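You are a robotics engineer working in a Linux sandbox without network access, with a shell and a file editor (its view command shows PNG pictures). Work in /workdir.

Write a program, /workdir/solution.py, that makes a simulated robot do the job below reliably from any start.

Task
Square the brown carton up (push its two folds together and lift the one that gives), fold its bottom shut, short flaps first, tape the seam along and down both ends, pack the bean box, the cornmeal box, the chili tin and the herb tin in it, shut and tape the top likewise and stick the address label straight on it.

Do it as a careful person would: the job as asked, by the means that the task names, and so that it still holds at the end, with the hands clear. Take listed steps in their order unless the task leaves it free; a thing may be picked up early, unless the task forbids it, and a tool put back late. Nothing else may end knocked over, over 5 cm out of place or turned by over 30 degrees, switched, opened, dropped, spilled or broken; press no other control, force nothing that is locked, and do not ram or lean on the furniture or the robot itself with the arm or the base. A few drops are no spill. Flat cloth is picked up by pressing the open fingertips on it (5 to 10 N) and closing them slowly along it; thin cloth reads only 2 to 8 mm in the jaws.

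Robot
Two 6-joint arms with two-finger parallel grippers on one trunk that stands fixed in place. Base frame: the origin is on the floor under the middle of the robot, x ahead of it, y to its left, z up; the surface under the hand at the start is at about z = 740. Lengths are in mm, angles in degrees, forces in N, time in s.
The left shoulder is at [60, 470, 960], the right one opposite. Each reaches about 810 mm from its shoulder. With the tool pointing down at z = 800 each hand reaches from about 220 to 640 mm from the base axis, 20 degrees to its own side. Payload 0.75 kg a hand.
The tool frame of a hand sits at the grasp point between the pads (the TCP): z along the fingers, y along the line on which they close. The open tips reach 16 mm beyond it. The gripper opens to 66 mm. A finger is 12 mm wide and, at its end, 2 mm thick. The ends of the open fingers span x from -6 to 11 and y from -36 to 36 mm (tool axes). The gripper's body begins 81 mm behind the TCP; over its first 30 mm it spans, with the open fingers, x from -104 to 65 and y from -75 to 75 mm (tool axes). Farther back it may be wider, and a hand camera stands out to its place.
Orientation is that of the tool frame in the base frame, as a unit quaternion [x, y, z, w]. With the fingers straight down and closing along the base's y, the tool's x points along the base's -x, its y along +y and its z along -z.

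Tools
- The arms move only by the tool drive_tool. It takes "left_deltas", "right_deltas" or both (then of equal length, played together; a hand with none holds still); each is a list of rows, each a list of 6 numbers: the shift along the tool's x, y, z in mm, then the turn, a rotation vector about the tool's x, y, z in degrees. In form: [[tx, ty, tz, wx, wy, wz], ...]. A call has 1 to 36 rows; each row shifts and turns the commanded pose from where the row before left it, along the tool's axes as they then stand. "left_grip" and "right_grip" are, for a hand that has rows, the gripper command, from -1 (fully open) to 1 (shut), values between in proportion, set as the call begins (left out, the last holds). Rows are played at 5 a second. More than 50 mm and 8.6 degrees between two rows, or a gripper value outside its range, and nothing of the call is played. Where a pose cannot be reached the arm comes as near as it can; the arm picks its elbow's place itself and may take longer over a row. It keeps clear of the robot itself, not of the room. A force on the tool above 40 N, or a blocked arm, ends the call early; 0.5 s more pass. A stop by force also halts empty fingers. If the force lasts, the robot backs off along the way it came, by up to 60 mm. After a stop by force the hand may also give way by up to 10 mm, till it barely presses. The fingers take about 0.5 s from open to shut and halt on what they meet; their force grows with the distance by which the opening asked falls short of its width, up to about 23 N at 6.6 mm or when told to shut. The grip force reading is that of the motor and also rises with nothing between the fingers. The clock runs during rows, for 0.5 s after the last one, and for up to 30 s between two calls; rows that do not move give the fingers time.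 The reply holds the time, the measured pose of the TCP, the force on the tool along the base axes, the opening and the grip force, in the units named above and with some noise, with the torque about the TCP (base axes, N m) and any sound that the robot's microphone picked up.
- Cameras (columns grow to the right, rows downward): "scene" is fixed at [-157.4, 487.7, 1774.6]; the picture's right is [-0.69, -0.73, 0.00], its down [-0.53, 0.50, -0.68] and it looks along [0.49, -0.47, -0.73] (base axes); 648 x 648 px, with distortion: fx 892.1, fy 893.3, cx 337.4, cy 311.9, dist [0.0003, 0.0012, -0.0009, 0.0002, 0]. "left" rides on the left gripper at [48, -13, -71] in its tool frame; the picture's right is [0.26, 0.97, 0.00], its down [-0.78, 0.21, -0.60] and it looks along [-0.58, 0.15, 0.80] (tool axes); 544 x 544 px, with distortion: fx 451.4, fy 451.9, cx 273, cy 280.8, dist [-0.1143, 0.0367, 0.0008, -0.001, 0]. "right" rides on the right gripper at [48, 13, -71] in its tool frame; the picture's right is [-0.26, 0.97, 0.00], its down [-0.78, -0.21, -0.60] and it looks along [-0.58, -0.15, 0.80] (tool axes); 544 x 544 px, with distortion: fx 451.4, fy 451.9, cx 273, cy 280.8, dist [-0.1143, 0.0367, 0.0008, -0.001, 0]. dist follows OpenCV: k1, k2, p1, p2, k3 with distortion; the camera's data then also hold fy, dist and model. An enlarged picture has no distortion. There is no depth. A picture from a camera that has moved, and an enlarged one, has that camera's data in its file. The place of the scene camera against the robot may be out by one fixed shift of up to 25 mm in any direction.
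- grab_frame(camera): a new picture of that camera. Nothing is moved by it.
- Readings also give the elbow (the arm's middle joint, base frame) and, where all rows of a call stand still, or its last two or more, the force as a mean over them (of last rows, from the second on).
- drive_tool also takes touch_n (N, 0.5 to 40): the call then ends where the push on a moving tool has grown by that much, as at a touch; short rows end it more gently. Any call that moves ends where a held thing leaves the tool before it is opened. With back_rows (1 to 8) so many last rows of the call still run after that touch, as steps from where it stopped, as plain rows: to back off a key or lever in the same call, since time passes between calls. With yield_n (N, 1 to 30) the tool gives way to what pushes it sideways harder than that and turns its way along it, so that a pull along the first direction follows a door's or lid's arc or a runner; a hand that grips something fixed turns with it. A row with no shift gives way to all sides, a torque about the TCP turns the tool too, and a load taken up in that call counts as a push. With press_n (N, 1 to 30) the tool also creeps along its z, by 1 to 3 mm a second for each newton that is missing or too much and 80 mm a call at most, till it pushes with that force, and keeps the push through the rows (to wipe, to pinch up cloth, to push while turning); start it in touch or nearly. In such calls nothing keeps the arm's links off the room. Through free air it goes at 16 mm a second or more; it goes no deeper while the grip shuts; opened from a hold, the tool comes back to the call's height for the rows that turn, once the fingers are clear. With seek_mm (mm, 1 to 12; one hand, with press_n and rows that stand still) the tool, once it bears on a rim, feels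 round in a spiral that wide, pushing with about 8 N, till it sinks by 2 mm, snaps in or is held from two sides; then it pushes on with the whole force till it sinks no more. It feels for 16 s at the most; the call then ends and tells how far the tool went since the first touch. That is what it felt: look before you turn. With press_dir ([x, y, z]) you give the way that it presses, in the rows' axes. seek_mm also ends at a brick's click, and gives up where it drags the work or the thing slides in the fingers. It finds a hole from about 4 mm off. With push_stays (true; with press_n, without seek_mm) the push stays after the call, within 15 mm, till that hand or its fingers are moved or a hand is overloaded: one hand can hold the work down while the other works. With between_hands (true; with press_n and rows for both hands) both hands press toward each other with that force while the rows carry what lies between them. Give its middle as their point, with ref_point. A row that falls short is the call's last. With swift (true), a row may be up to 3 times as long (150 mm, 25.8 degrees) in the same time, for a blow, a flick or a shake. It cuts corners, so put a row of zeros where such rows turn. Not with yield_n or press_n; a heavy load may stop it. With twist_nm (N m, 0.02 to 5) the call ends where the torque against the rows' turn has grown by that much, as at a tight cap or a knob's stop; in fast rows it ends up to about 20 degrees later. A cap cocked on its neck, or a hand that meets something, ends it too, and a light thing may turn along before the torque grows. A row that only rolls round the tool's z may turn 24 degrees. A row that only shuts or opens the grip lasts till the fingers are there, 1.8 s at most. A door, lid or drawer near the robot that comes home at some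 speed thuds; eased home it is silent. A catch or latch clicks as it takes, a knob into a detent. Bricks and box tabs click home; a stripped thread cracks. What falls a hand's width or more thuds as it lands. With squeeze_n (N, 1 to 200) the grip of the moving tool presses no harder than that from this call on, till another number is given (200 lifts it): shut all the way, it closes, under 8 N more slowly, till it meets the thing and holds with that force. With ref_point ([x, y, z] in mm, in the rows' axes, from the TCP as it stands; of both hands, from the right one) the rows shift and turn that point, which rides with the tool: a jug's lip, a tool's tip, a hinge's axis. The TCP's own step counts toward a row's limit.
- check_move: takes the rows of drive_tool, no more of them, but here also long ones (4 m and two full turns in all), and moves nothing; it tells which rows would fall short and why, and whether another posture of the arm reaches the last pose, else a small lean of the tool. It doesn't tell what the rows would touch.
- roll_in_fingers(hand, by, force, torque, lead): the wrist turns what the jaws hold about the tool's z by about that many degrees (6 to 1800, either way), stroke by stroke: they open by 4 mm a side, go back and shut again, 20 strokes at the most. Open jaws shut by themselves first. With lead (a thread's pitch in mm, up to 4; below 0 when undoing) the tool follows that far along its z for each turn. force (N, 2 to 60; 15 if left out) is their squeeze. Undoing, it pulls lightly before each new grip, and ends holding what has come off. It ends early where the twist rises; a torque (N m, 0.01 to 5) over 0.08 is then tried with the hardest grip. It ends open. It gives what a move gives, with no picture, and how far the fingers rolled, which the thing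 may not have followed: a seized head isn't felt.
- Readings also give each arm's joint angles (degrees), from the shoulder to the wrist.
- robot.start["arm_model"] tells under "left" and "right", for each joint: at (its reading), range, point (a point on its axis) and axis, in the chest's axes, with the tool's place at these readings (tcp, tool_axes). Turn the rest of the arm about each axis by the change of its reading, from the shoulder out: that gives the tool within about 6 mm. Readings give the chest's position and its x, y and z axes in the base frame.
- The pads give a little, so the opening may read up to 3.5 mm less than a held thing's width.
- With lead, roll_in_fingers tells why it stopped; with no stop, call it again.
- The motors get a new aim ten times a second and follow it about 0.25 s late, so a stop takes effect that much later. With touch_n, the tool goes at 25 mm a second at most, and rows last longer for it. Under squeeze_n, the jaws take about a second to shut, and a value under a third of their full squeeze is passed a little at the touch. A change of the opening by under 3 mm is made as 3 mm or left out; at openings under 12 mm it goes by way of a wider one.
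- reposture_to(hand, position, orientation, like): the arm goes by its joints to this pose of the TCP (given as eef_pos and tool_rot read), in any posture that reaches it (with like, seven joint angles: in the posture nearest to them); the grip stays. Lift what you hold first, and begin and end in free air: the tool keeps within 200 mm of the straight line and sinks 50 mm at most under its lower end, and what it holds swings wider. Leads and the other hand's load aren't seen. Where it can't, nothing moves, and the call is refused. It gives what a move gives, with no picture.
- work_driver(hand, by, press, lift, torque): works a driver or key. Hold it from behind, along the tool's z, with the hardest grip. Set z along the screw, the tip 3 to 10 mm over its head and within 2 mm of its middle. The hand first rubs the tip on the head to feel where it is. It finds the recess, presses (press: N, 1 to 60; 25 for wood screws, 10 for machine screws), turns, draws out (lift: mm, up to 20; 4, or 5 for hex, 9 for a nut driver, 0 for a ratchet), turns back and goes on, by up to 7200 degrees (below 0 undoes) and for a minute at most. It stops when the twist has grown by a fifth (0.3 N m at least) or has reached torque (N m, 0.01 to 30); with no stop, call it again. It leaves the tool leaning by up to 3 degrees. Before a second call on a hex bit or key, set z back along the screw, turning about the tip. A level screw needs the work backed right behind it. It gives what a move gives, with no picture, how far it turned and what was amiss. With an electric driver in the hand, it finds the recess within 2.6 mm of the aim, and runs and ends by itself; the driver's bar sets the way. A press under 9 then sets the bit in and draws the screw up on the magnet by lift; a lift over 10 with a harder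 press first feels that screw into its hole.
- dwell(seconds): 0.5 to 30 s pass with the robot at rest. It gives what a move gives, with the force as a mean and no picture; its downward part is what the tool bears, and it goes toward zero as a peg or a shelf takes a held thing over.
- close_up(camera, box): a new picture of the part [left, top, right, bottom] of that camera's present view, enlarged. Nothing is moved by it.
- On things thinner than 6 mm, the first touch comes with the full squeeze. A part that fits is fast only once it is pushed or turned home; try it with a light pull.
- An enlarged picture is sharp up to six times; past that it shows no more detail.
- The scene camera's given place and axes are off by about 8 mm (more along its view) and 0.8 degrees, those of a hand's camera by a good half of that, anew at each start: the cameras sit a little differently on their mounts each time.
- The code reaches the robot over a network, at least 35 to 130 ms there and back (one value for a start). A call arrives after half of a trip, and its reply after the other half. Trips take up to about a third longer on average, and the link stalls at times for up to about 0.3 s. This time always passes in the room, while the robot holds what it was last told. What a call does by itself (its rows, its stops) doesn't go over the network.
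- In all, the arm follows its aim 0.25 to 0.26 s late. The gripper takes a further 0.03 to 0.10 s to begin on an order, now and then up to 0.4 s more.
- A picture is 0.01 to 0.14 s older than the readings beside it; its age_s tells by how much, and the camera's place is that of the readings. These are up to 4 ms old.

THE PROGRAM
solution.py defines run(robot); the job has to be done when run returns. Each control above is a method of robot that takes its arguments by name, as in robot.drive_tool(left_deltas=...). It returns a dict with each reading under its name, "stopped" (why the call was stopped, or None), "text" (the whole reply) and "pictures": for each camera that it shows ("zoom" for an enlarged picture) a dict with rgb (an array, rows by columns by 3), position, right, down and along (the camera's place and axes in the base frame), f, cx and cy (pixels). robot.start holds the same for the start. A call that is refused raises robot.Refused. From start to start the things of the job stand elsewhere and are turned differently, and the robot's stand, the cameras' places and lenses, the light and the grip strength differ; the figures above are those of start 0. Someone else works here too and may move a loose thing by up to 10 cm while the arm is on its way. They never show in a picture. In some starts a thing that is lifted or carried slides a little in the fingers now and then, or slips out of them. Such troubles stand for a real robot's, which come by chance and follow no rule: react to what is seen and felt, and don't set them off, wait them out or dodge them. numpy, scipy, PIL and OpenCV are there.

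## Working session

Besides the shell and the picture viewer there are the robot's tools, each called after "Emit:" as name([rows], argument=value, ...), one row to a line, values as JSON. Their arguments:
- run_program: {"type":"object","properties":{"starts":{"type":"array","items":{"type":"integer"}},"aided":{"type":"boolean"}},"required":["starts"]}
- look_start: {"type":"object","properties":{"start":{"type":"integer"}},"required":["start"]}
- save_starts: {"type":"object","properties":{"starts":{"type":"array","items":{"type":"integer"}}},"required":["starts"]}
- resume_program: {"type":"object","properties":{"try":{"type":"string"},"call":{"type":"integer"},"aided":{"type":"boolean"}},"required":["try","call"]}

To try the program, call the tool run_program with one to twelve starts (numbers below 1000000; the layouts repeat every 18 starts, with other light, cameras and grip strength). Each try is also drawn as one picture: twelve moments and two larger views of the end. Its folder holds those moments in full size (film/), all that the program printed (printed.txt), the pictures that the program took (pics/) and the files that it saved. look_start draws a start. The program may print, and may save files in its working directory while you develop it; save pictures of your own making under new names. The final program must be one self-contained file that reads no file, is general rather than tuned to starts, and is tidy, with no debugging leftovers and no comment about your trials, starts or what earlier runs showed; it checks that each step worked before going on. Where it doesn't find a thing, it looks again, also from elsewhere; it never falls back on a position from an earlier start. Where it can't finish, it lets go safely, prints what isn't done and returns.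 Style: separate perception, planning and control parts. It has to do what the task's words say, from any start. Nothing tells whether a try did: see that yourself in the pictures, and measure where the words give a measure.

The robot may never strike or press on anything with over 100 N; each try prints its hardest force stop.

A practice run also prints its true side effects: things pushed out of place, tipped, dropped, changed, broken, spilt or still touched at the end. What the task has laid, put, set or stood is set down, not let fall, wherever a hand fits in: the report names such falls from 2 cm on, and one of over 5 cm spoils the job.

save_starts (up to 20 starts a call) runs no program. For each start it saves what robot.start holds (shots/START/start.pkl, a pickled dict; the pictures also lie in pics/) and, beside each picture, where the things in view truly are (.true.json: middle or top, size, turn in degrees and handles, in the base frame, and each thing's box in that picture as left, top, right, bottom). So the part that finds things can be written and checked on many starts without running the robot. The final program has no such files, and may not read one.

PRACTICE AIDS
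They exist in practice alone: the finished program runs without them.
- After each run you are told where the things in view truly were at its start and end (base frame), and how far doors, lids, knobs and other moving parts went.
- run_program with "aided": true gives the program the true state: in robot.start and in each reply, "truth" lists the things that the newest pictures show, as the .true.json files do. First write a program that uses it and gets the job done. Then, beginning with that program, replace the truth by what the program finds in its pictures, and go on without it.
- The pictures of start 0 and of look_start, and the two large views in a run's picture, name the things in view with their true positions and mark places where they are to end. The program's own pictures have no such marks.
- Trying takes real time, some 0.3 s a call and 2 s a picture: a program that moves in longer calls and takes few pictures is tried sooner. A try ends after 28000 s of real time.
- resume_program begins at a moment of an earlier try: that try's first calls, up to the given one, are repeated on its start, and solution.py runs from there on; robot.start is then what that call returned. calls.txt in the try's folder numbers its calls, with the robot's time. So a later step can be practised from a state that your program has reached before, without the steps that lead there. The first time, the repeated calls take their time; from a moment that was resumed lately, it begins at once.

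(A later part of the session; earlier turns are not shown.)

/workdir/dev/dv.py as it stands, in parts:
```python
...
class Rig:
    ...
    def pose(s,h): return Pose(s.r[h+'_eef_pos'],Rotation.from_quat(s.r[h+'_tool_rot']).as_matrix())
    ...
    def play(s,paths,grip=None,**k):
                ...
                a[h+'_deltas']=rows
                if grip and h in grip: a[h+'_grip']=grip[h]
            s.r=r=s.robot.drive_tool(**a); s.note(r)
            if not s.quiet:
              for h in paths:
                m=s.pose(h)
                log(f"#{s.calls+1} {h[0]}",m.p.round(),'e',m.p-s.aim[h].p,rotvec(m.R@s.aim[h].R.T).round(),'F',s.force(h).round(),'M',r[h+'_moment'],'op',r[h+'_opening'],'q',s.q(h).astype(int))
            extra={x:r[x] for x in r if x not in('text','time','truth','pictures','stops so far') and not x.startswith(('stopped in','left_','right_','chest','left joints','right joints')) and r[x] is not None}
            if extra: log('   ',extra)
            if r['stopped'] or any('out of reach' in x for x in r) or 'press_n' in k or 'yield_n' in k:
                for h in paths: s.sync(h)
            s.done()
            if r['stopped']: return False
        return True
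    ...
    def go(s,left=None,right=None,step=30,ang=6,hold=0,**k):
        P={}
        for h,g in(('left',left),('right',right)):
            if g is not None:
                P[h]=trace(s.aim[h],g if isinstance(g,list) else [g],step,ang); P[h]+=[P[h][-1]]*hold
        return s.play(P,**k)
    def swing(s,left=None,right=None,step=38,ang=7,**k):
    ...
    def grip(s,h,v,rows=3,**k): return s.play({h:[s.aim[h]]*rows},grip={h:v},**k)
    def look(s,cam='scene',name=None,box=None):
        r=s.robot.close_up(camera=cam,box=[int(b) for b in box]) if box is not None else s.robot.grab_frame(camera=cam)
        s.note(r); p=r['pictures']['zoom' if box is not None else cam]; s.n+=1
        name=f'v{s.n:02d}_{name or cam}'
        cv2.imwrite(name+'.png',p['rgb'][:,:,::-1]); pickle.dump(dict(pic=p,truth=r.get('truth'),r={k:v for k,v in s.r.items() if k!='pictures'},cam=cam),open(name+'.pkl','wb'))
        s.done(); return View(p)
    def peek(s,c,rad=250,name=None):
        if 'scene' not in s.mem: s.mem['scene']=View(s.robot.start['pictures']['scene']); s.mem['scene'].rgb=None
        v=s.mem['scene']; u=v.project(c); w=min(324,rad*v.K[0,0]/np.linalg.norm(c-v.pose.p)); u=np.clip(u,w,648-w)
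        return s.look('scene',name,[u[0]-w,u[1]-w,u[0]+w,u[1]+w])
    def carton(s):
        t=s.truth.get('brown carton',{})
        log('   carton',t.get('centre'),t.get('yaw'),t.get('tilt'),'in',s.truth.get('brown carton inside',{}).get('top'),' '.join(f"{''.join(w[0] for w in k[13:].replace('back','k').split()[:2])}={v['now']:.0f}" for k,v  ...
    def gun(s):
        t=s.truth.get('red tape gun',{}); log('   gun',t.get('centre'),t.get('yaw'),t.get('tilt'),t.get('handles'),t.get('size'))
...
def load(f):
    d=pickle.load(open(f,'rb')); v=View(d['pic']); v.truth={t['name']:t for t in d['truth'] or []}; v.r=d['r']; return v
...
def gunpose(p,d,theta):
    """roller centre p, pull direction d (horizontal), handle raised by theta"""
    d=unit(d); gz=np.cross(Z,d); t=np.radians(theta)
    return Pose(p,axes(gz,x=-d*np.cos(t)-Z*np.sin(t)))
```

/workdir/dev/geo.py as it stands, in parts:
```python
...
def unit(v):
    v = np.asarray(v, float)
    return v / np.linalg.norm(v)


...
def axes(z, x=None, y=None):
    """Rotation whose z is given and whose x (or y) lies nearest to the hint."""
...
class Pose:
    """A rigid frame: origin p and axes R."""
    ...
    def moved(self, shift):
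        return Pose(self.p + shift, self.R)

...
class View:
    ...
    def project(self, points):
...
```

Emit:
run_program(starts=[11], aided=true)

```text
start 11: the program ran to its end; ended at 23 s after 13 calls; force stops 0; side effects: parcel gun is still touched; picture: runs/009_start11/film.png
truly, at the start (base frame, mm): brown carton middle [372.0, -107.0, 742.0], turned -90.0 degrees; bean box middle [430.0, 91.0, 760.0], turned -176.0 degrees; brown carton inside top [327.0, -107.0, 818.0], turned -90.0 degrees; cornmeal box middle [554.0, 62.0, 760.0], turned -156.0 degrees; chili tin middle [297.0, 93.0, 760.0], turned 0.0 degrees; herb tin middle [383.0, 175.0, 760.0], turned -113.0 degrees; address label middle [502.0, 193.0, 815.0], turned -90.0 degrees; label feeder middle [528.0, 193.0, 777.0], turned -90.0 degrees; brown carton left bottom flap middle [287.0, -72.0, 748.0], turned to 0.0 degrees (shut 90.0, open 0.0); brown carton left wall middle [372.0, -72.0, 748.0], turned to 2.0 degrees (shut 90.0, open 0.0); brown carton front bottom flap middle [283.0, -107.0, 742.0], turned to 0.0 degrees (shut 90.0, open 0.0); brown carton back wall middle [372.0, -257.0, 751.0], turned to 178.0 degrees (shut 90.0, open 0.0); brown carton back bottom flap middle [283.0, -257.0, 751.0], turned to 0.0 degrees (shut 90.0, open 0.0); brown carton left top flap middle [457.0, -72.0, 748.0], turned to 0.0 degrees (shut 90.0, open 0.0); brown carton front top flap middle [461.0, -107.0, 742.0], turned to 0.0 degrees (shut 90.0, open 0.0); wooden tray middle [347.0, 440.0, 752.0], turned -90.0 degrees
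truly, at the end (base frame, mm): brown carton middle [372.0, -107.0, 742.0], turned -90.0 degrees; bean box middle [430.0, 91.0, 760.0], turned -176.0 degrees; brown carton inside top [327.0, -107.0, 818.0], turned -90.0 degrees; cornmeal box middle [554.0, 62.0, 760.0], turned -156.0 degrees; chili tin middle [297.0, 93.0, 760.0], turned 0.0 degrees; herb tin middle [383.0, 175.0, 760.0], turned -113.0 degrees; address label middle [502.0, 193.0, 815.0], turned -90.0 degrees; red tape gun middle [443.0, -287.0, 972.0], turned -5.0 degrees; brown carton left wall middle [372.0, -72.0, 748.0], turned to 2.0 degrees (shut 90.0, open 0.0); brown carton left top flap middle [457.0, -72.0, 748.0], turned to 0.0 degrees (shut 90.0, open 0.0); brown carton front top flap middle [461.0, -107.0, 742.0], turned to 0.0 degrees (shut 90.0, open 0.0); brown carton left bottom flap middle [287.0, -72.0, 748.0], turned to 0.0 degrees (shut 90.0, open 0.0); brown carton front bottom flap middle [283.0, -107.0, 742.0], turned to 0.0 degrees (shut 90.0, open 0.0); brown carton back wall middle [372.0, -257.0, 751.0], turned to 178.0 degrees (shut 90.0, open 0.0); brown carton back top flap middle [461.0, -257.0, 751.0], turned to 0.0 degrees (shut 90.0, open 0.0); brown carton back bottom flap middle [283.0, -257.0, 751.0], turned to 0.0 degrees (shut 90.0, open 0.0)
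truly, parts that move: brown carton left bottom flap turns from 90 (shut) to 0 (open) degrees: 0 at the start, 0 to 0 on the way, 0 at the end; brown carton left wall turns from 90 (shut) to 0 (open) degrees: 2 at the start, 2 to 2 on the way, 2 at the end; brown carton front bottom flap turns from 90 (shut) to 0 (open) degrees: 0 at the start, 0 to 0 on the way, 0 at the end; brown carton back wall turns from 90 (shut) to 0 (open) degrees: 178 at the start, 178 to 178 on the way, 178 at the end; brown carton back bottom flap turns from 90 (shut) to 0 (open) degrees: 0 at the start, 0 to 0 on the way, 0 at the end; brown carton left top flap turns from 90 (shut) to 0 (open) degrees: 0 at the start, 0 to 0 on the way, 0 at the end; brown carton front top flap turns from 90 (shut) to 0 (open) degrees: 0 at the start, 0 to 0 on the way, 0 at the end; brown carton right bottom flap turns from 90 (shut) to 0 (open) degrees: -0 at the start, -0 to -0 on the way, -0 at the end
```

```bash
cd /workdir; ./last 5 380 'v0[2-9]*'
```

```text
/workdir/runs/009_start11
#4 r [ 350. -514.  760.] e [-1.7  5.1  0.1] [ 1.  0. -0.] F [-1. -1.  7.] M [0.19, 0.08, 0.06] op 65.8 q [-10  16 139  10  17 -23]
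#5 r [ 349. -514.  758.] e [-2.5  4.8 -1.8] [ 1.  0. -0.] F [ 0. -0.  4.] M [-0.07, -0.01, -0.06] op 20.3 q [-10  16 139  10  17 -23]
#6 r [ 346. -515.  932.] e [-5.9  3.8 -7.8] [1. 1. 0.] F [ 0.  0. -7.] M [-0.12, 0.23, 0.03] op 19.9 q [-11 -11 128   3  57 -16]
   gun [391.0, -493.0, 935.0] 6.0 12 [[302.0, -520.0, 955.0]] [307.0, 125.0, 58.0]
#8 r [ 346. -515.  933.] e [-5.1  3.6 -6.7] [1. 1. 0.] F [ 0.  0. -6.] M [-0.11, 0.28, 0.03] op 19.9 q [-11 -11 128   3  57 -16]
   gun [392.0, -493.0, 936.0] 6.0 12 [[302.0, -520.0, 956.0]] [307.0, 125.0, 58.0]
[-187.7   33.3  -12.6] [ 32.7   2.  -94.5] [ 4.4 99.8  3.7]
#10 l [399. -73. 897.] e [ 1.6 -0.3 -2.8] [ 1. -0.  0.] F [-5.  4.  2.] M [0.06, -0.06, 0.05] op 66.1 q [40 64 52 95 77  5]
#10 r [ 415. -278. 1013.] e [-1.7 -0.6 -4.3] [0. 1. 0.] F [-3. -0. -3.] M [-0.02, 0.14, 0.02] op 19.9 q [  0   5 120  80  73  38]
   gun [442.0, -287.0, 972.0] -5.0 88 [[396.0, -285.0, 1055.0]] [307.0, 125.0, 58.0]
[ 449.1 -290.   980.2] [ 400.1 -290.  1062.4]
```

View /workdir/pics/a.jpg

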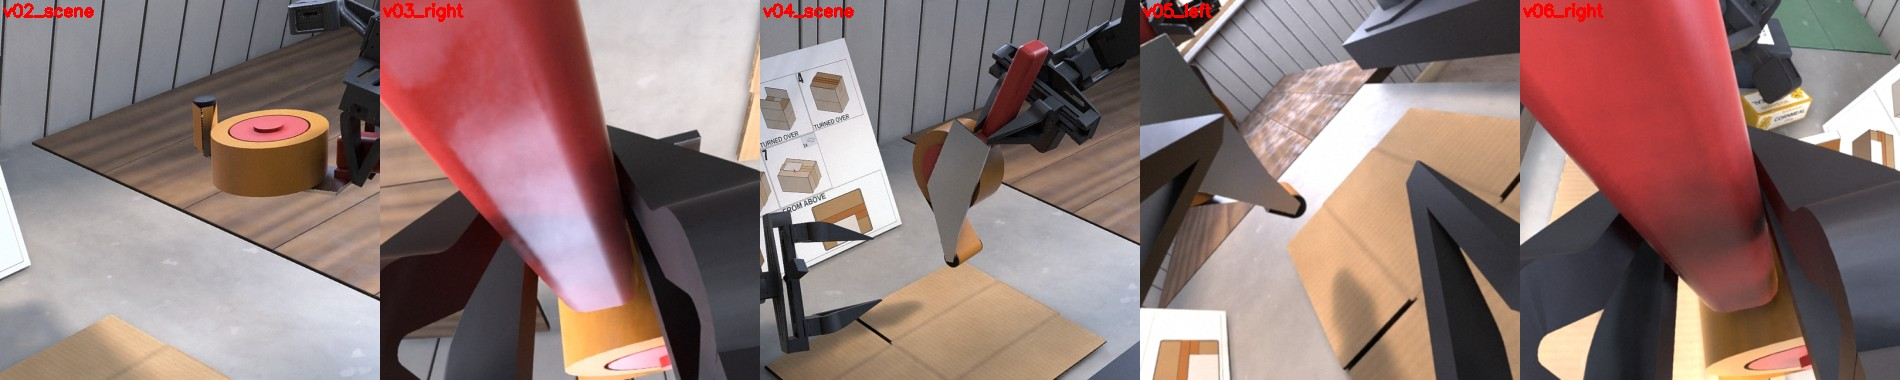

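```bash
cd /workdir; cat > dev/exp.py <<'E'
from dv import *
def run(robot):
    g=Rig(robot,('009_start11',13)); H=g.mem['H']
    L=Pose((372,-120,764),axes((0,-.6,-1),x=Y-X))
    g.swing(left=L.moved(Z*60),grip={'left':1}); g.go(left=L.moved(-Z*6),step=15)
    c=vec(400,-290,790)
    P=lambda x,z,t:gunpose((x,-290,z),-X,t)@H
    g.go(right=P(470,790,80),hold=3)
    for z in (778,773,768):
        g.go(right=P(470,z,80),step=3,hold=3)
    g.peek(c,130);g.gun()
    for x in (440,400,360):
        g.go(right=P(x,768,80),step=8,hold=2); g.peek(c,130);g.gun();g.carton()
    for t in (100,115,130):
        g.go(right=P(360,768,t),step=12,hold=2); g.peek(c,130);g.gun()
    g.go(right=P(360,810,130),step=8,hold=2); g.peek(c,130);g.gun()
    g.go(right=P(330,860,130),step=8,hold=2); g.peek(c,130);g.gun()
E
```

```text
(no output)
```

Emit:
resume_program(try="009_start11", call=13, aided=true)

```text
start 11: the program ran to its end; ended at 52 s after 23 calls; force stops 0; side effects: parcel left is still touched; parcel gun is still touched; picture: runs/010_start11/film.png
truly, at the start (base frame, mm): brown carton middle [372.0, -107.0, 742.0], turned -90.0 degrees; bean box middle [430.0, 91.0, 760.0], turned -176.0 degrees; brown carton inside top [327.0, -107.0, 818.0], turned -90.0 degrees; cornmeal box middle [554.0, 62.0, 760.0], turned -156.0 degrees; chili tin middle [297.0, 93.0, 760.0], turned 0.0 degrees; herb tin middle [383.0, 175.0, 760.0], turned -113.0 degrees; address label middle [502.0, 193.0, 815.0], turned -90.0 degrees; label feeder middle [528.0, 193.0, 777.0], turned -90.0 degrees; brown carton left bottom flap middle [287.0, -72.0, 748.0], turned to 0.0 degrees (shut 90.0, open 0.0); brown carton left wall middle [372.0, -72.0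, 748.0], turned to 2.0 degrees (shut 90.0, open 0.0); brown carton front bottom flap middle [283.0, -107.0, 742.0], turned to 0.0 degrees (shut 90.0, open 0.0); brown carton back wall middle [372.0, -257.0, 751.0], turned to 178.0 degrees (shut 90.0, open 0.0); brown carton back bottom flap middle [283.0, -257.0, 751.0], turned to 0.0 degrees (shut 90.0, open 0.0); brown carton left top flap middle [457.0, -72.0, 748.0], turned to 0.0 degrees (shut 90.0, open 0.0); brown carton front top flap middle [461.0, -107.0, 742.0], turned to 0.0 degrees (shut 90.0, open 0.0); wooden tray middle [347.0, 440.0, 752.0], turned -90.0 degrees
truly, at the end (base frame, mm): brown carton middle [376.0, -115.0, 742.0], turned -90.0 degrees; bean box middle [430.0, 91.0, 760.0], turned -176.0 degrees; brown carton inside top [331.0, -115.0, 818.0], turned -90.0 degrees; cornmeal box middle [554.0, 62.0, 760.0], turned -156.0 degrees; chili tin middle [297.0, 93.0, 760.0], turned 0.0 degrees; herb tin middle [383.0, 175.0, 760.0], turned -113.0 degrees; address label middle [502.0, 193.0, 815.0], turned -90.0 degrees; brown carton left wall middle [376.0, -80.0, 748.0], turned to 2.0 degrees (shut 90.0, open 0.0); red tape gun middle [453.0, -288.0, 920.0], turned -174.0 degrees; brown carton front top flap middle [464.0, -115.0, 742.0], turned to 0.0 degrees (shut 90.0, open 0.0); brown carton left top flap middle [461.0, -80.0, 748.0], turned to 0.0 degrees (shut 90.0, open 0.0); brown carton front bottom flap middle [287.0, -115.0, 742.0], turned to 0.0 degrees (shut 90.0, open 0.0); brown carton left bottom flap middle [291.0, -79.0, 748.0], turned to 0.0 degrees (shut 90.0, open 0.0); brown carton back wall middle [375.0, -265.0, 751.0], turned to 178.0 degrees (shut 90.0, open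 0.0); brown carton back top flap middle [464.0, -265.0, 751.0], turned to 0.5 degrees (shut 90.0, open 0.0); brown carton back bottom flap middle [286.0, -264.0, 751.0], turned to 0.0 degrees (shut 90.0, open 0.0)
truly, parts that move: brown carton left bottom flap turns from 90 (shut) to 0 (open) degrees: 0 at the start, 0 to 0 on the way, 0 at the end; brown carton left wall turns from 90 (shut) to 0 (open) degrees: 2 at the start, 2 to 2 on the way, 2 at the end; brown carton front bottom flap turns from 90 (shut) to 0 (open) degrees: 0 at the start, 0 to 0 on the way, 0 at the end; brown carton back wall turns from 90 (shut) to 0 (open) degrees: 178 at the start, 178 to 178 on the way, 178 at the end; brown carton back bottom flap turns from 90 (shut) to 0 (open) degrees: 0 at the start, 0 to 0 on the way, 0 at the end; brown carton left top flap turns from 90 (shut) to 0 (open) degrees: 0 at the start, 0 to 0 on the way, 0 at the end; brown carton front top flap turns from 90 (shut) to 0 (open) degrees: 0 at the start, 0 to 0 on the way, 0 at the end; brown carton back top flap turns from 90 (shut) to 0 (open) degrees: 0 at the start, 0 to 0.5 on the way, 0.5 at the end
```

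```bash
cd /workdir; ./last 5 380
```

```text
/workdir/runs/010_start11
#14 l [ 373. -117.  809.] e [  1.2   3.2 -14.6] [2. 0. 0.] F [ 2. -3. -2.] M [0.03, 0.03, -0.04] op 0.0 q [57 60 44 19 52  7]
#15 l [ 376. -122.  764.] e [ 4.2 -2.1  6.1] [-0. -1.  0.] F [-4.  8.  7.] M [0.08, 0.07, -0.02] op 0.0 q [57 65 43 22 46  4]
#16 r [ 468. -276.  975.] e [-2.   1.7 -6. ] [ 0.  1. -0.] F [-4. -0. -4.] M [0.08, 0.08, 0.0] op 19.9 q [  0  19 108  78  74  47]
#17 r [ 468. -276.  960.] e [-2.5  1.6 -8.8] [ 0.  1. -0.] F [-1.  0. -2.] M [0.01, 0.12, -0.09] op 19.9 q [  0  21 108  78  74  45]
#18 r [ 468. -276.  958.] e [-2.1  1.7 -5.4] [0. 1. 0.] F [-0.  0. -0.] M [-0.15, 0.2, -0.02] op 19.9 q [  0  21 108  78  74  45]
#19 r [ 469. -275.  958.] e [-0.9  2.2 -0.4] [ 1.  1. -0.] F [-1. -0.  4.] M [-0.15, 0.28, -0.03] op 19.9 q [  0  22 108  79  74  44]
   gun [489.0, -283.0, 912.0] -9.0 88 [[458.0, -282.0, 1002.0]] [307.0, 125.0, 58.0]
#21 r [ 440. -276.  958.] e [ 0.1  1.6 -0.4] [ 1.  0. -0.] F [ 4.  0. -0.] M [-0.03, 0.08, 0.04] op 19.9 q [  0  17 116  80  74  40]
   gun [460.0, -284.0, 912.0] -8.0 88 [[428.0, -283.0, 1002.0]] [307.0, 125.0, 58.0]
   carton [375.0, -114.0, 742.0] -90.0 0 in [331.0, -114.0, 818.0] kb=0 kt=0 kw=178 fb=0 ft=0 lb=0 lt=0 lw=2
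#23 r [ 401. -276.  958.] e [ 0.7  1.7 -0.6] [ 1.  0. -0.] F [ 4. -0. -1.] M [0.01, 0.1, 0.04] op 19.9 q [  0  12 125  82  73  36]
   gun [421.0, -284.0, 913.0] -8.0 88 [[389.0, -283.0, 1002.0]] [307.0, 125.0, 58.0]
   carton [375.0, -114.0, 742.0] -90.0 0 in [331.0, -114.0, 818.0] kb=0 kt=0 kw=178 fb=0 ft=0 lb=0 lt=0 lw=2
#25 r [ 360. -276.  958.] e [-0.1  1.1 -1. ] [ 1.  0. -0.] F [ 4. -0. -1.] M [0.04, 0.12, 0.09] op 19.9 q [  0   6 134  82  72  33]
   gun [380.0, -285.0, 913.0] -8.0 88 [[348.0, -284.0, 1002.0]] [307.0, 125.0, 58.0]
   carton [375.0, -114.0, 742.0] -90.0 0 in [331.0, -114.0, 818.0] kb=0 kt=0 kw=178 fb=0 ft=0 lb=0 lt=0 lw=2
#27 r [ 423. -275.  945.] e [-2.6  2.1 -1.6] [1. 1. 0.] F [-4.  1. -1.] M [0.05, 0.26, -0.08] op 19.9 q [  0  20 114  75  78  59]
   gun [426.0, -285.0, 894.0] -168.0 88 [[428.0, -282.0, 989.0]] [307.0, 125.0, 58.0]
#29 r [ 467. -276.  922.] e [-2.2  1.9 -1.8] [ 1.  1. -0.] F [-3. -0. -0.] M [0.0, 0.11, -0.02] op 19.9 q [  0  32 100  73  83  77]
   gun [458.0, -286.0, 869.0] -174.0 89 [[484.0, -282.0, 961.0]] [307.0, 125.0, 58.0]
#31 r [ 506. -276.  890.] e [-0.5  1.9 -0.4] [1. 1. 0.] F [-5. -0.  1.] M [0.11, 0.06, -0.07] op 19.9 q [ 0 44 84 71 89 94]
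   gun [483.0, -287.0, 840.0] -175.0 89 [[532.0, -282.0, 921.0]] [307.0, 125.0, 58.0]
#33 r [ 504. -276.  920.] e [ -1.7   1.5 -11.9] [0. 1. 0.] F [ 0.  0. -7.] M [0.09, -0.22, -0.1] op 19.9 q [ 0 41 84 71 90 98]
   gun [482.0, -288.0, 870.0] -174.0 89 [[532.0, -282.0, 951.0]] [307.0, 125.0, 58.0]
#35 r [ 475. -277.  970.] e [ -1.    0.5 -12. ] [0. 1. 0.] F [ 6. -0. -7.] M [0.0, -0.2, -0.03] op 19.9 q [  0  30  92  71  91 100]
   gun [453.0, -288.0, 920.0] -174.0 88 [[503.0, -283.0, 1001.0]] [307.0, 125.0, 58.0]
```

View /workdir/pics/a.jpg

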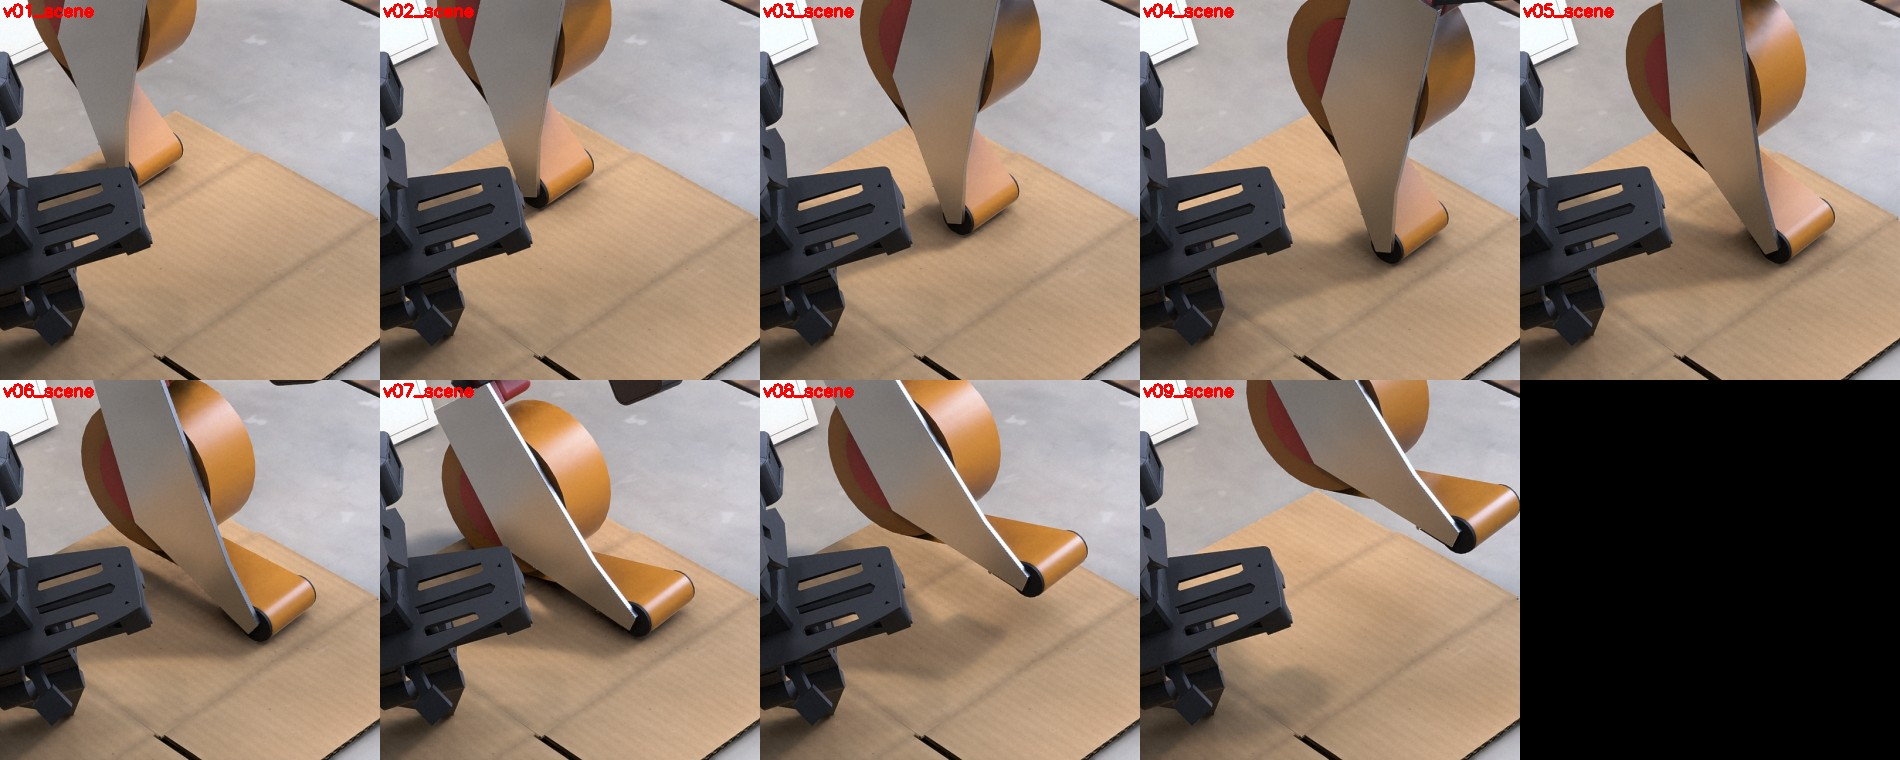

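```bash
cd /workdir; cat > dev/exp.py <<'E'
from dv import *
def run(robot):
    g=Rig(robot,('010_start11',15)); H=g.mem['H']
    c=vec(400,-290,790)
    P=lambda x,y,z,t:gunpose((x,y,z),-X,t)@H
    for y,t,z in((-290,45,757),(-300,90,758)):
        g.go(right=P(480,y,795,t),hold=3)
        g.go(right=P(480,y,z,t),step=4,hold=5)
        g.peek(c,130);g.gun()
        for x in (440,380):
            g.go(right=P(x,y,z,t),step=8,hold=2); g.peek(c,130);g.gun()
        g.go(right=P(370,y,810,t),step=8,hold=2); g.peek(c,130);g.gun()
E
```

```text
(no output)
```

Emit:
resume_program(try="010_start11", call=15, aided=true)

```text
start 11: the program ran to its end; ended at 55 s after 18 calls; force stops 0; side effects: parcel left is still touched; parcel gun is still touched; picture: runs/011_start11/film.png
truly, at the start (base frame, mm): brown carton middle [372.0, -107.0, 742.0], turned -90.0 degrees; bean box middle [430.0, 91.0, 760.0], turned -176.0 degrees; brown carton inside top [327.0, -107.0, 818.0], turned -90.0 degrees; cornmeal box middle [554.0, 62.0, 760.0], turned -156.0 degrees; chili tin middle [297.0, 93.0, 760.0], turned 0.0 degrees; herb tin middle [383.0, 175.0, 760.0], turned -113.0 degrees; address label middle [502.0, 193.0, 815.0], turned -90.0 degrees; label feeder middle [528.0, 193.0, 777.0], turned -90.0 degrees; brown carton left bottom flap middle [287.0, -72.0, 748.0], turned to 0.0 degrees (shut 90.0, open 0.0); brown carton left wall middle [372.0, -72.0, 748.0], turned to 2.0 degrees (shut 90.0, open 0.0); brown carton front bottom flap middle [283.0, -107.0, 742.0], turned to 0.0 degrees (shut 90.0, open 0.0); brown carton back wall middle [372.0, -257.0, 751.0], turned to 178.0 degrees (shut 90.0, open 0.0); brown carton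 back bottom flap middle [283.0, -257.0, 751.0], turned to 0.0 degrees (shut 90.0, open 0.0); brown carton left top flap middle [457.0, -72.0, 748.0], turned to 0.0 degrees (shut 90.0, open 0.0); brown carton front top flap middle [461.0, -107.0, 742.0], turned to 0.0 degrees (shut 90.0, open 0.0); wooden tray middle [347.0, 440.0, 752.0], turned -90.0 degrees
truly, at the end (base frame, mm): brown carton middle [376.0, -115.0, 742.0], turned -90.0 degrees; bean box middle [430.0, 91.0, 760.0], turned -176.0 degrees; brown carton inside top [331.0, -115.0, 818.0], turned -90.0 degrees; cornmeal box middle [554.0, 62.0, 760.0], turned -156.0 degrees; chili tin middle [297.0, 93.0, 760.0], turned 0.0 degrees; herb tin middle [383.0, 175.0, 760.0], turned -113.0 degrees; address label middle [502.0, 193.0, 815.0], turned -90.0 degrees; brown carton left wall middle [376.0, -80.0, 748.0], turned to 2.0 degrees (shut 90.0, open 0.0); red tape gun middle [414.0, -299.0, 940.0], turned -121.0 degrees; brown carton front top flap middle [465.0, -116.0, 742.0], turned to 0.0 degrees (shut 90.0, open 0.0); brown carton left top flap middle [461.0, -80.0, 748.0], turned to 0.0 degrees (shut 90.0, open 0.0); brown carton front bottom flap middle [287.0, -115.0, 742.0], turned to 0.0 degrees (shut 90.0, open 0.0); brown carton left bottom flap middle [291.0, -80.0, 748.0], turned to 0.0 degrees (shut 90.0, open 0.0); brown carton back wall middle [375.0, -265.0, 751.0], turned to 178.0 degrees (shut 90.0, open 0.0); brown carton back top flap middle [464.0, -265.0, 751.0], turned to 0.5 degrees (shut 90.0, open 0.0); brown carton back bottom flap middle [286.0, -265.0, 751.0], turned to 0.0 degrees (shut 90.0, open 0.0)
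truly, parts that move: brown carton left bottom flap turns from 90 (shut) to 0 (open) degrees: 0 at the start, 0 to 0 on the way, 0 at the end; brown carton left wall turns from 90 (shut) to 0 (open) degrees: 2 at the start, 2 to 2 on the way, 2 at the end; brown carton front bottom flap turns from 90 (shut) to 0 (open) degrees: 0 at the start, 0 to 0 on the way, 0 at the end; brown carton back wall turns from 90 (shut) to 0 (open) degrees: 178 at the start, 178 to 178 on the way, 178 at the end; brown carton back bottom flap turns from 90 (shut) to 0 (open) degrees: 0 at the start, 0 to 0 on the way, 0 at the end; brown carton left top flap turns from 90 (shut) to 0 (open) degrees: 0 at the start, 0 to 0 on the way, 0 at the end; brown carton front top flap turns from 90 (shut) to 0 (open) degrees: 0 at the start, 0 to 0 on the way, 0 at the end; brown carton back top flap turns from 90 (shut) to 0 (open) degrees: 0 at the start, 0 to 0.6 on the way, 0.5 at the end
```

```bash
cd /workdir; W=150 ./last 4 330
```

```text
/workdir/runs/011_start11
#16 r [ 368. -275.  947.] e [-2.6  2.7 -4.2] [ 0.  1. -0.] F [ 1. -0. -2.] M [-0.05, 0.32, 0.0] op 19.9 q [  1   8 139  96  71 -10]
#17 r [ 369. -274.  917.] e [-1.5  3.9  3.9] [ 1. -1.  1.] F [-2. -1.  6.] M [-0.05, -0.48, -0.05] op 19.9 q [  1  16 140  99  73 -20]
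   gun [410.0, -279.0, 897.0] 2.0 89 [[330.0, -282.0, 948.0]] [307.0, 125.0, 58.0]
#19 r [ 333. -275.  917.] e [2.4 2.3 3.6] [ 1. -1. -0.] F [ 3. -0. -1.] M [-0.02, -0.35, -0.02] op 19.9 q [  1  13 148 101  74 -25]
   gun [374.0, -281.0, 897.0] 2.0 89 [[294.0, -283.0, 948.0]] [307.0, 125.0, 58.0]
#21 r [ 274. -275.  916.] e [3.2 2.2 3.1] [ 1. -1. -0.] F [ 3. -0. -2.] M [0.01, -0.31, 0.0] op 19.9 q [  1   8 159 104  75 -32]
   gun [315.0, -281.0, 897.0] 2.0 90 [[235.0, -284.0, 948.0]] [307.0, 125.0, 58.0]
#23 r [ 259. -276.  963.] e [-2.1  1.1 -3.6] [0. 1. 0.] F [ 1. -0. -7.] M [0.1, 0.22, -0.01] op 19.9 q [  1 -11 161  97  71 -12]
   gun [299.0, -283.0, 942.0] 0.0 88 [[220.0, -285.0, 995.0]] [307.0, 125.0, 58.0]
#25 r [ 511. -287.  975.] e [-2.1  0.8 -7.6] [ 0.  1. -0.] F [-5.  0. -3.] M [0.08, 0.03, -0.07] op 19.9 q [ 0 27 93 73 80 63]
#26 r [ 516. -287.  955.] e [3.2 0.5 9.4] [ 2.  0. -1.] F [ 0. -0. 11.] M [-0.15, 0.51, 0.02] op 19.9 q [-1 31 94 76 79 59]
   gun [529.0, -295.0, 905.0] -128.0 89 [[513.0, -294.0, 998.0]] [307.0, 125.0, 58.0]
#28 r [ 479. -287.  956.] e [5.6 0.4 9.8] [ 2. -0. -1.] F [ 4. -0.  9.] M [-0.06, 0.32, 0.08] op 19.9 q [ -1  25 104  77  78  53]
   gun [491.0, -295.0, 906.0] -105.0 89 [[474.0, -294.0, 999.0]] [307.0, 125.0, 58.0]
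#30 r [ 417. -286.  955.] e [3.9 1.2 9. ] [ 2. -0. -1.] F [4. 0. 7.] M [0.15, 0.32, 0.0] op 19.9 q [ -1  16 119  78  77  47]
   gun [429.0, -295.0, 905.0] -116.0 89 [[413.0, -294.0, 999.0]] [307.0, 125.0, 58.0]
#32 r [ 402. -288.  990.] e [-1.2 -1.  -7.7] [0. 1. 0.] F [-0.  0. -7.] M [0.04, 0.0, -0.11] op 19.9 q [ -1   9 119  74  78  56]
   gun [414.0, -299.0, 940.0] -121.0 87 [[400.0, -295.0, 1034.0]] [307.0, 125.0, 58.0]
```

View /workdir/pics/a.jpg

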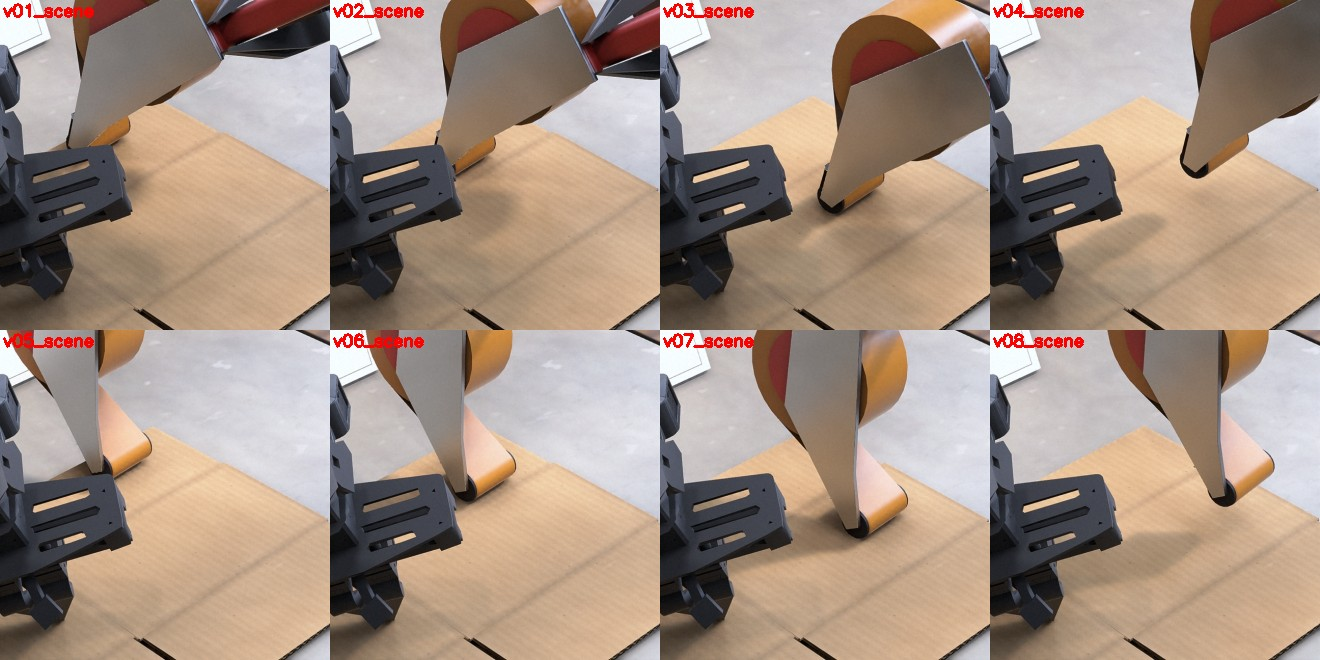

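```bash
cd /workdir/runs/007_start11; ../../py -c "
from dv import *
out=[]
for f,ax in(('v02_left.pkl',0),('v03_left.pkl',1)):
    v=load(f); T=Pose(v.r['right_eef_pos'],Rotation.from_quat(v.r['right_tool_rot']).as_matrix())
    s=2.2; a,b=np.meshgrid(np.arange(-140,140,1/s),np.arange(-250,40,1/s))
    P=np.zeros(a.shape+(3,));P[...,ax]=a;P[...,2]=b
    u=v.project(T@P).astype(np.float32); im=cv2.remap(v.rgb[:,:,::-1],u[...,0],u[...,1],cv2.INTER_CUBIC)
    im=(255*(im/255)**.5).astype(np.uint8)
    for k in range(-120,140,20):
        x=int((k+140)*s);cv2.line(im,(x,0),(x,999),(0,255,0),1);cv2.putText(im,str(k),(x,12),0,.35,(0,0,255))
    for k in range(-240,40,20):
        y=int((k+250)*s);cv2.line(im,(0,y),(999,y),(0,255,0),1);cv2.putText(im,str(k),(0,y),0,.35,(0,0,255))
    out.append(im)
cv2.imwrite('/workdir/pics/a.jpg',np.hstack(out))
"
```

```text
(no output)
```

View /workdir/pics/a.jpg

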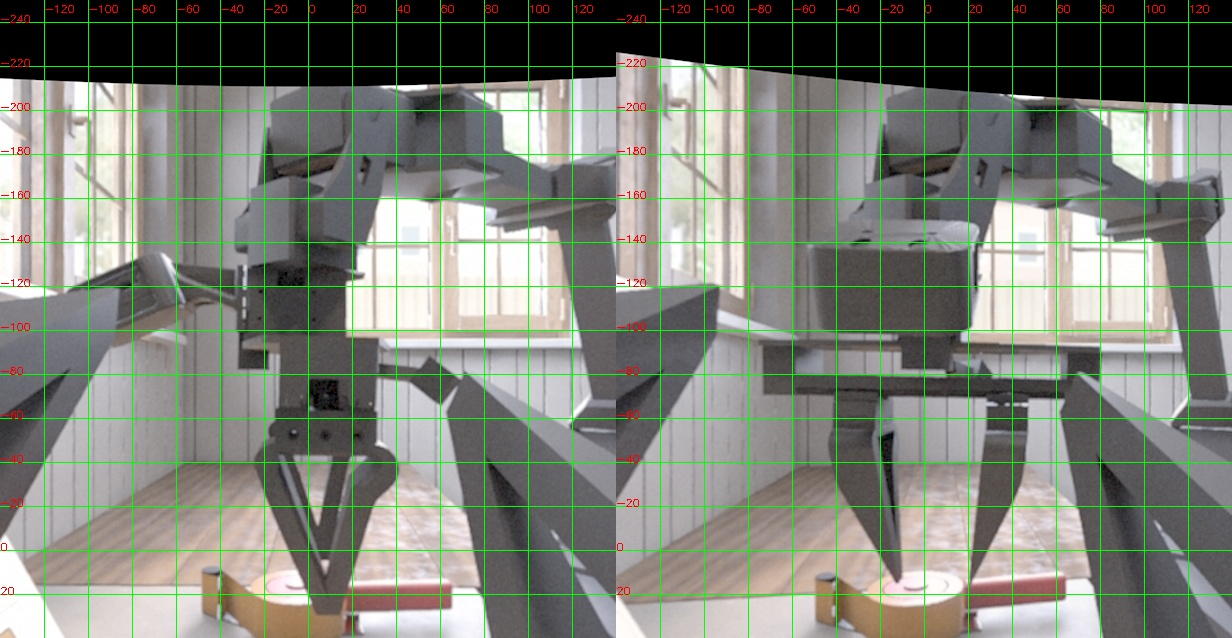

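```bash
cd /workdir
cat > dev/exp.py <<'E'
from dv import *
def tip(p,z,x): 
    R=axes(z,x=x); return Pose(np.array(p,float)-R[:,2]*16,R)
def lean(d,t): return unit(d)*np.sin(np.radians(t))-Z*np.cos(np.radians(t))
def run(robot):
    g=Rig(robot); c=vec(372,-180,800); g.peek(c,260); g.carton()
    L=lambda y,z,t=25:tip((372,y,z),lean(-Y,t),Y)
    R=lambda y,z,t=25:tip((372,y,z),lean(Y,t),-Y)
    g.swing(left=L(30,800),right=R(-395,800),step=30)
    g.go(left=L(30,760),right=R(-395,760),step=10,hold=2); g.look('left');g.look('right')
    g.go(left=L(30,730),step=10,touch_n=3); g.go(right=R(-395,730),step=10,touch_n=3)
    g.peek(c,260)
E
```

```text
(no output)
```

Emit:
run_program(starts=[11], aided=true)

```text
start 11: the program ran to its end; ended at 9 s after 8 calls; force stops 0; side effects: parcel gun is still touched; picture: runs/012_start11/film.png
truly, at the start (base frame, mm): brown carton middle [372.0, -107.0, 742.0], turned -90.0 degrees; bean box middle [430.0, 91.0, 760.0], turned -176.0 degrees; brown carton inside top [327.0, -107.0, 818.0], turned -90.0 degrees; cornmeal box middle [554.0, 62.0, 760.0], turned -156.0 degrees; chili tin middle [297.0, 93.0, 760.0], turned 0.0 degrees; herb tin middle [383.0, 175.0, 760.0], turned -113.0 degrees; address label middle [502.0, 193.0, 815.0], turned -90.0 degrees; label feeder middle [528.0, 193.0, 777.0], turned -90.0 degrees; brown carton left bottom flap middle [287.0, -72.0, 748.0], turned to 0.0 degrees (shut 90.0, open 0.0); brown carton left wall middle [372.0, -72.0, 748.0], turned to 2.0 degrees (shut 90.0, open 0.0); brown carton front bottom flap middle [283.0, -107.0, 742.0], turned to 0.0 degrees (shut 90.0, open 0.0); brown carton back wall middle [372.0, -257.0, 751.0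], turned to 178.0 degrees (shut 90.0, open 0.0); brown carton back bottom flap middle [283.0, -257.0, 751.0], turned to 0.0 degrees (shut 90.0, open 0.0); brown carton left top flap middle [457.0, -72.0, 748.0], turned to 0.0 degrees (shut 90.0, open 0.0); brown carton front top flap middle [461.0, -107.0, 742.0], turned to 0.0 degrees (shut 90.0, open 0.0); wooden tray middle [347.0, 440.0, 752.0], turned -90.0 degrees
truly, at the end (base frame, mm): brown carton middle [372.0, -107.0, 742.0], turned -90.0 degrees; bean box middle [430.0, 93.0, 760.0], turned -177.0 degrees; brown carton inside top [327.0, -107.0, 818.0], turned -90.0 degrees; cornmeal box middle [554.0, 62.0, 760.0], turned -156.0 degrees; chili tin middle [297.0, 93.0, 760.0], turned 0.0 degrees; herb tin middle [383.0, 175.0, 760.0], turned -113.0 degrees; address label middle [502.0, 193.0, 815.0], turned -90.0 degrees; brown carton right wall middle [372.0, -293.0, 744.0], turned to 2.0 degrees (shut 90.0, open 0.0); red tape gun middle [391.0, -494.0, 770.0], turned 4.0 degrees; brown carton left wall middle [372.0, -72.0, 748.0], turned to 2.0 degrees (shut 90.0, open 0.0); brown carton right bottom flap middle [287.0, -292.0, 744.0], turned to -0.0 degrees (shut 90.0, open 0.0); brown carton back wall middle [372.0, -257.0, 751.0], turned to 178.0 degrees (shut 90.0, open 0.0); brown carton left top flap middle [457.0, -72.0, 748.0], turned to 0.0 degrees (shut 90.0, open 0.0); brown carton left bottom flap middle [287.0, -72.0, 748.0], turned to 0.0 degrees (shut 90.0, open 0.0); brown carton back bottom flap middle [283.0, -257.0, 751.0], turned to 0.0 degrees (shut 90.0, open 0.0); brown carton back top flap middle [461.0, -257.0, 751.0], turned to 0.0 degrees (shut 90.0, open 0.0)
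truly, parts that move: brown carton left bottom flap turns from 90 (shut) to 0 (open) degrees: 0 at the start, 0 to 0 on the way, 0 at the end; brown carton left wall turns from 90 (shut) to 0 (open) degrees: 2 at the start, 2 to 2 on the way, 2 at the end; brown carton front bottom flap turns from 90 (shut) to 0 (open) degrees: 0 at the start, 0 to 0 on the way, 0 at the end; brown carton back wall turns from 90 (shut) to 0 (open) degrees: 178 at the start, 178 to 178 on the way, 178 at the end; brown carton back bottom flap turns from 90 (shut) to 0 (open) degrees: 0 at the start, 0 to 0 on the way, 0 at the end; brown carton left top flap turns from 90 (shut) to 0 (open) degrees: 0 at the start, 0 to 0 on the way, 0 at the end; brown carton front top flap turns from 90 (shut) to 0 (open) degrees: 0 at the start, 0 to 0 on the way, 0 at the end; brown carton right bottom flap turns from 90 (shut) to 0 (open) degrees: -0 at the start, -0 to -0 on the way, -0 at the end
```

```bash
cd /workdir; ./last 3 500 'v0[2-9]*'
```

```text
/workdir/runs/012_start11
   carton [372.0, -107.0, 742.0] -90.0 0 in [327.0, -107.0, 818.0] kb=0 kw=178 fb=0 ft=0 lb=0 lt=0 lw=2
#2 l [374.  38. 813.] e [ 1.6  1.6 -1.2] [ 1. -0.  0.] F [1. 1. 2.] M [0.02, 0.08, 0.0] op 66.1 q [ 48  35  89  25  38 -59]
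#2 r [ 371. -396.  815.] e [-0.6  5.6  0.4] [ 1.  0. -0.] F [ 3. -0. -2.] M [0.01, 0.05, 0.01] op 66.1 q [  -2   14  128   38   45 -121]
#3 l [374.  38. 775.] e [2.  1.1 0.3] [ 1. -0.  0.] F [ 1. -1.  1.] M [0.04, 0.03, -0.01] op 66.1 q [ 48  40  89  28  34 -63]
#3 r [ 370. -397.  774.] e [-2.   5.2 -0.9] [ 1.  0. -0.] F [0. 0. 1.] M [0.0, 0.07, 0.01] op 66.1 q [  -2   21  129   43   39 -129]
#6 l [370.  37. 758.] e [-1.8  0.3 13.6] [ 1. -0. -1.] F [ 1. -2. -2.] M [0.03, -0.11, -0.05] op 66.1 q [ 48  42  89  30  33 -65]
    {'stopped': "stopped in row 3 (left hand): the force on the tool changed by as much as was asked; the commanded pose now lies on the row's line, as far along as the tool got"}
#7 r [ 369. -394.  766.] e [-3.2  7.4 21.2] [1. 0. 0.] F [1. 2. 0.] M [-0.13, -0.15, 0.04] op 66.1 q [  -2   23  129   45   38 -131]
    {'stopped': "stopped in row 2 (right hand): the force on the tool changed by as much as was asked; the commanded pose now lies on the row's line, as far along as the tool got"}
```

View /workdir/pics/a.jpg

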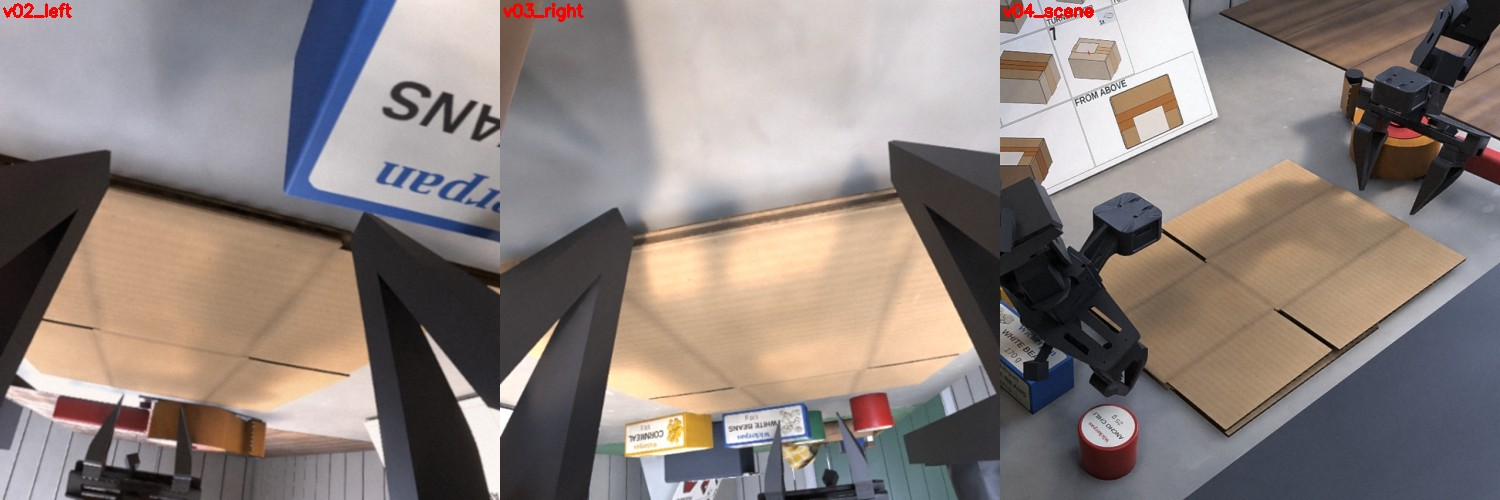

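```bash
cd /workdir; cat >> dev/dv.py <<'E'
def tip(p,z,x): 
    R=axes(z,x=x); return Pose(np.array(p,float)-R[:,2]*16,R)
def lean(d,t): return unit(d)*np.sin(np.radians(t))-Z*np.cos(np.radians(t))
sind=lambda a:np.sin(np.radians(a)); cosd=lambda a:np.cos(np.radians(a))
def tipof(T): return T@[0,0,16]
E
sed -i "s/if extra: log('   ',extra)/if extra: log('   ',str(extra)[:100])/" dev/dv.py
cat > dev/exp.py <<'E'
from dv import *
def run(robot):
    g=Rig(robot); c=vec(372,-150,800); g.peek(c,260); g.carton()
    L=lambda y,z,t=5:tip((372,y,z),lean(-Y,t),Y)
    R=lambda y,z,t=5:tip((372,y,z),lean(Y,t),-Y)
    g.swing(left=L(22,800),right=R(-390,800),step=30)
    g.go(left=L(22,755),right=R(-390,755),step=10,hold=2)
    g.go(left=L(22,730),step=10,touch_n=3); g.go(right=R(-390,730),step=10,touch_n=3)
    zl=tipof(g.pose('left'))[2]+2; zr=tipof(g.pose('right'))[2]+2
    g.go(left=L(0,zl,15),right=R(-385,zr,10),step=5)
    g.go(right=R(-340,zr,15),step=5,touch_n=6); g.peek(c,260); g.carton()
    y0=tipof(g.pose('right'))[1]+4
    for a in (6,12,25,45,70,90):
        g.go(right=R(y0+150*(1-cosd(a)),zr+146*sind(a),15+a*.1),left=L(0,zl,15+a*.3),step=6,hold=2); g.peek(c,260); g.carton()
    g.go(right=g.aim['right'].moved(-Y*60),step=10,hold=5); g.peek(c,260); g.carton()
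    g.grip('right',-1,30); g.peek(c,260); g.carton()
E
```

```text
(no output)
```

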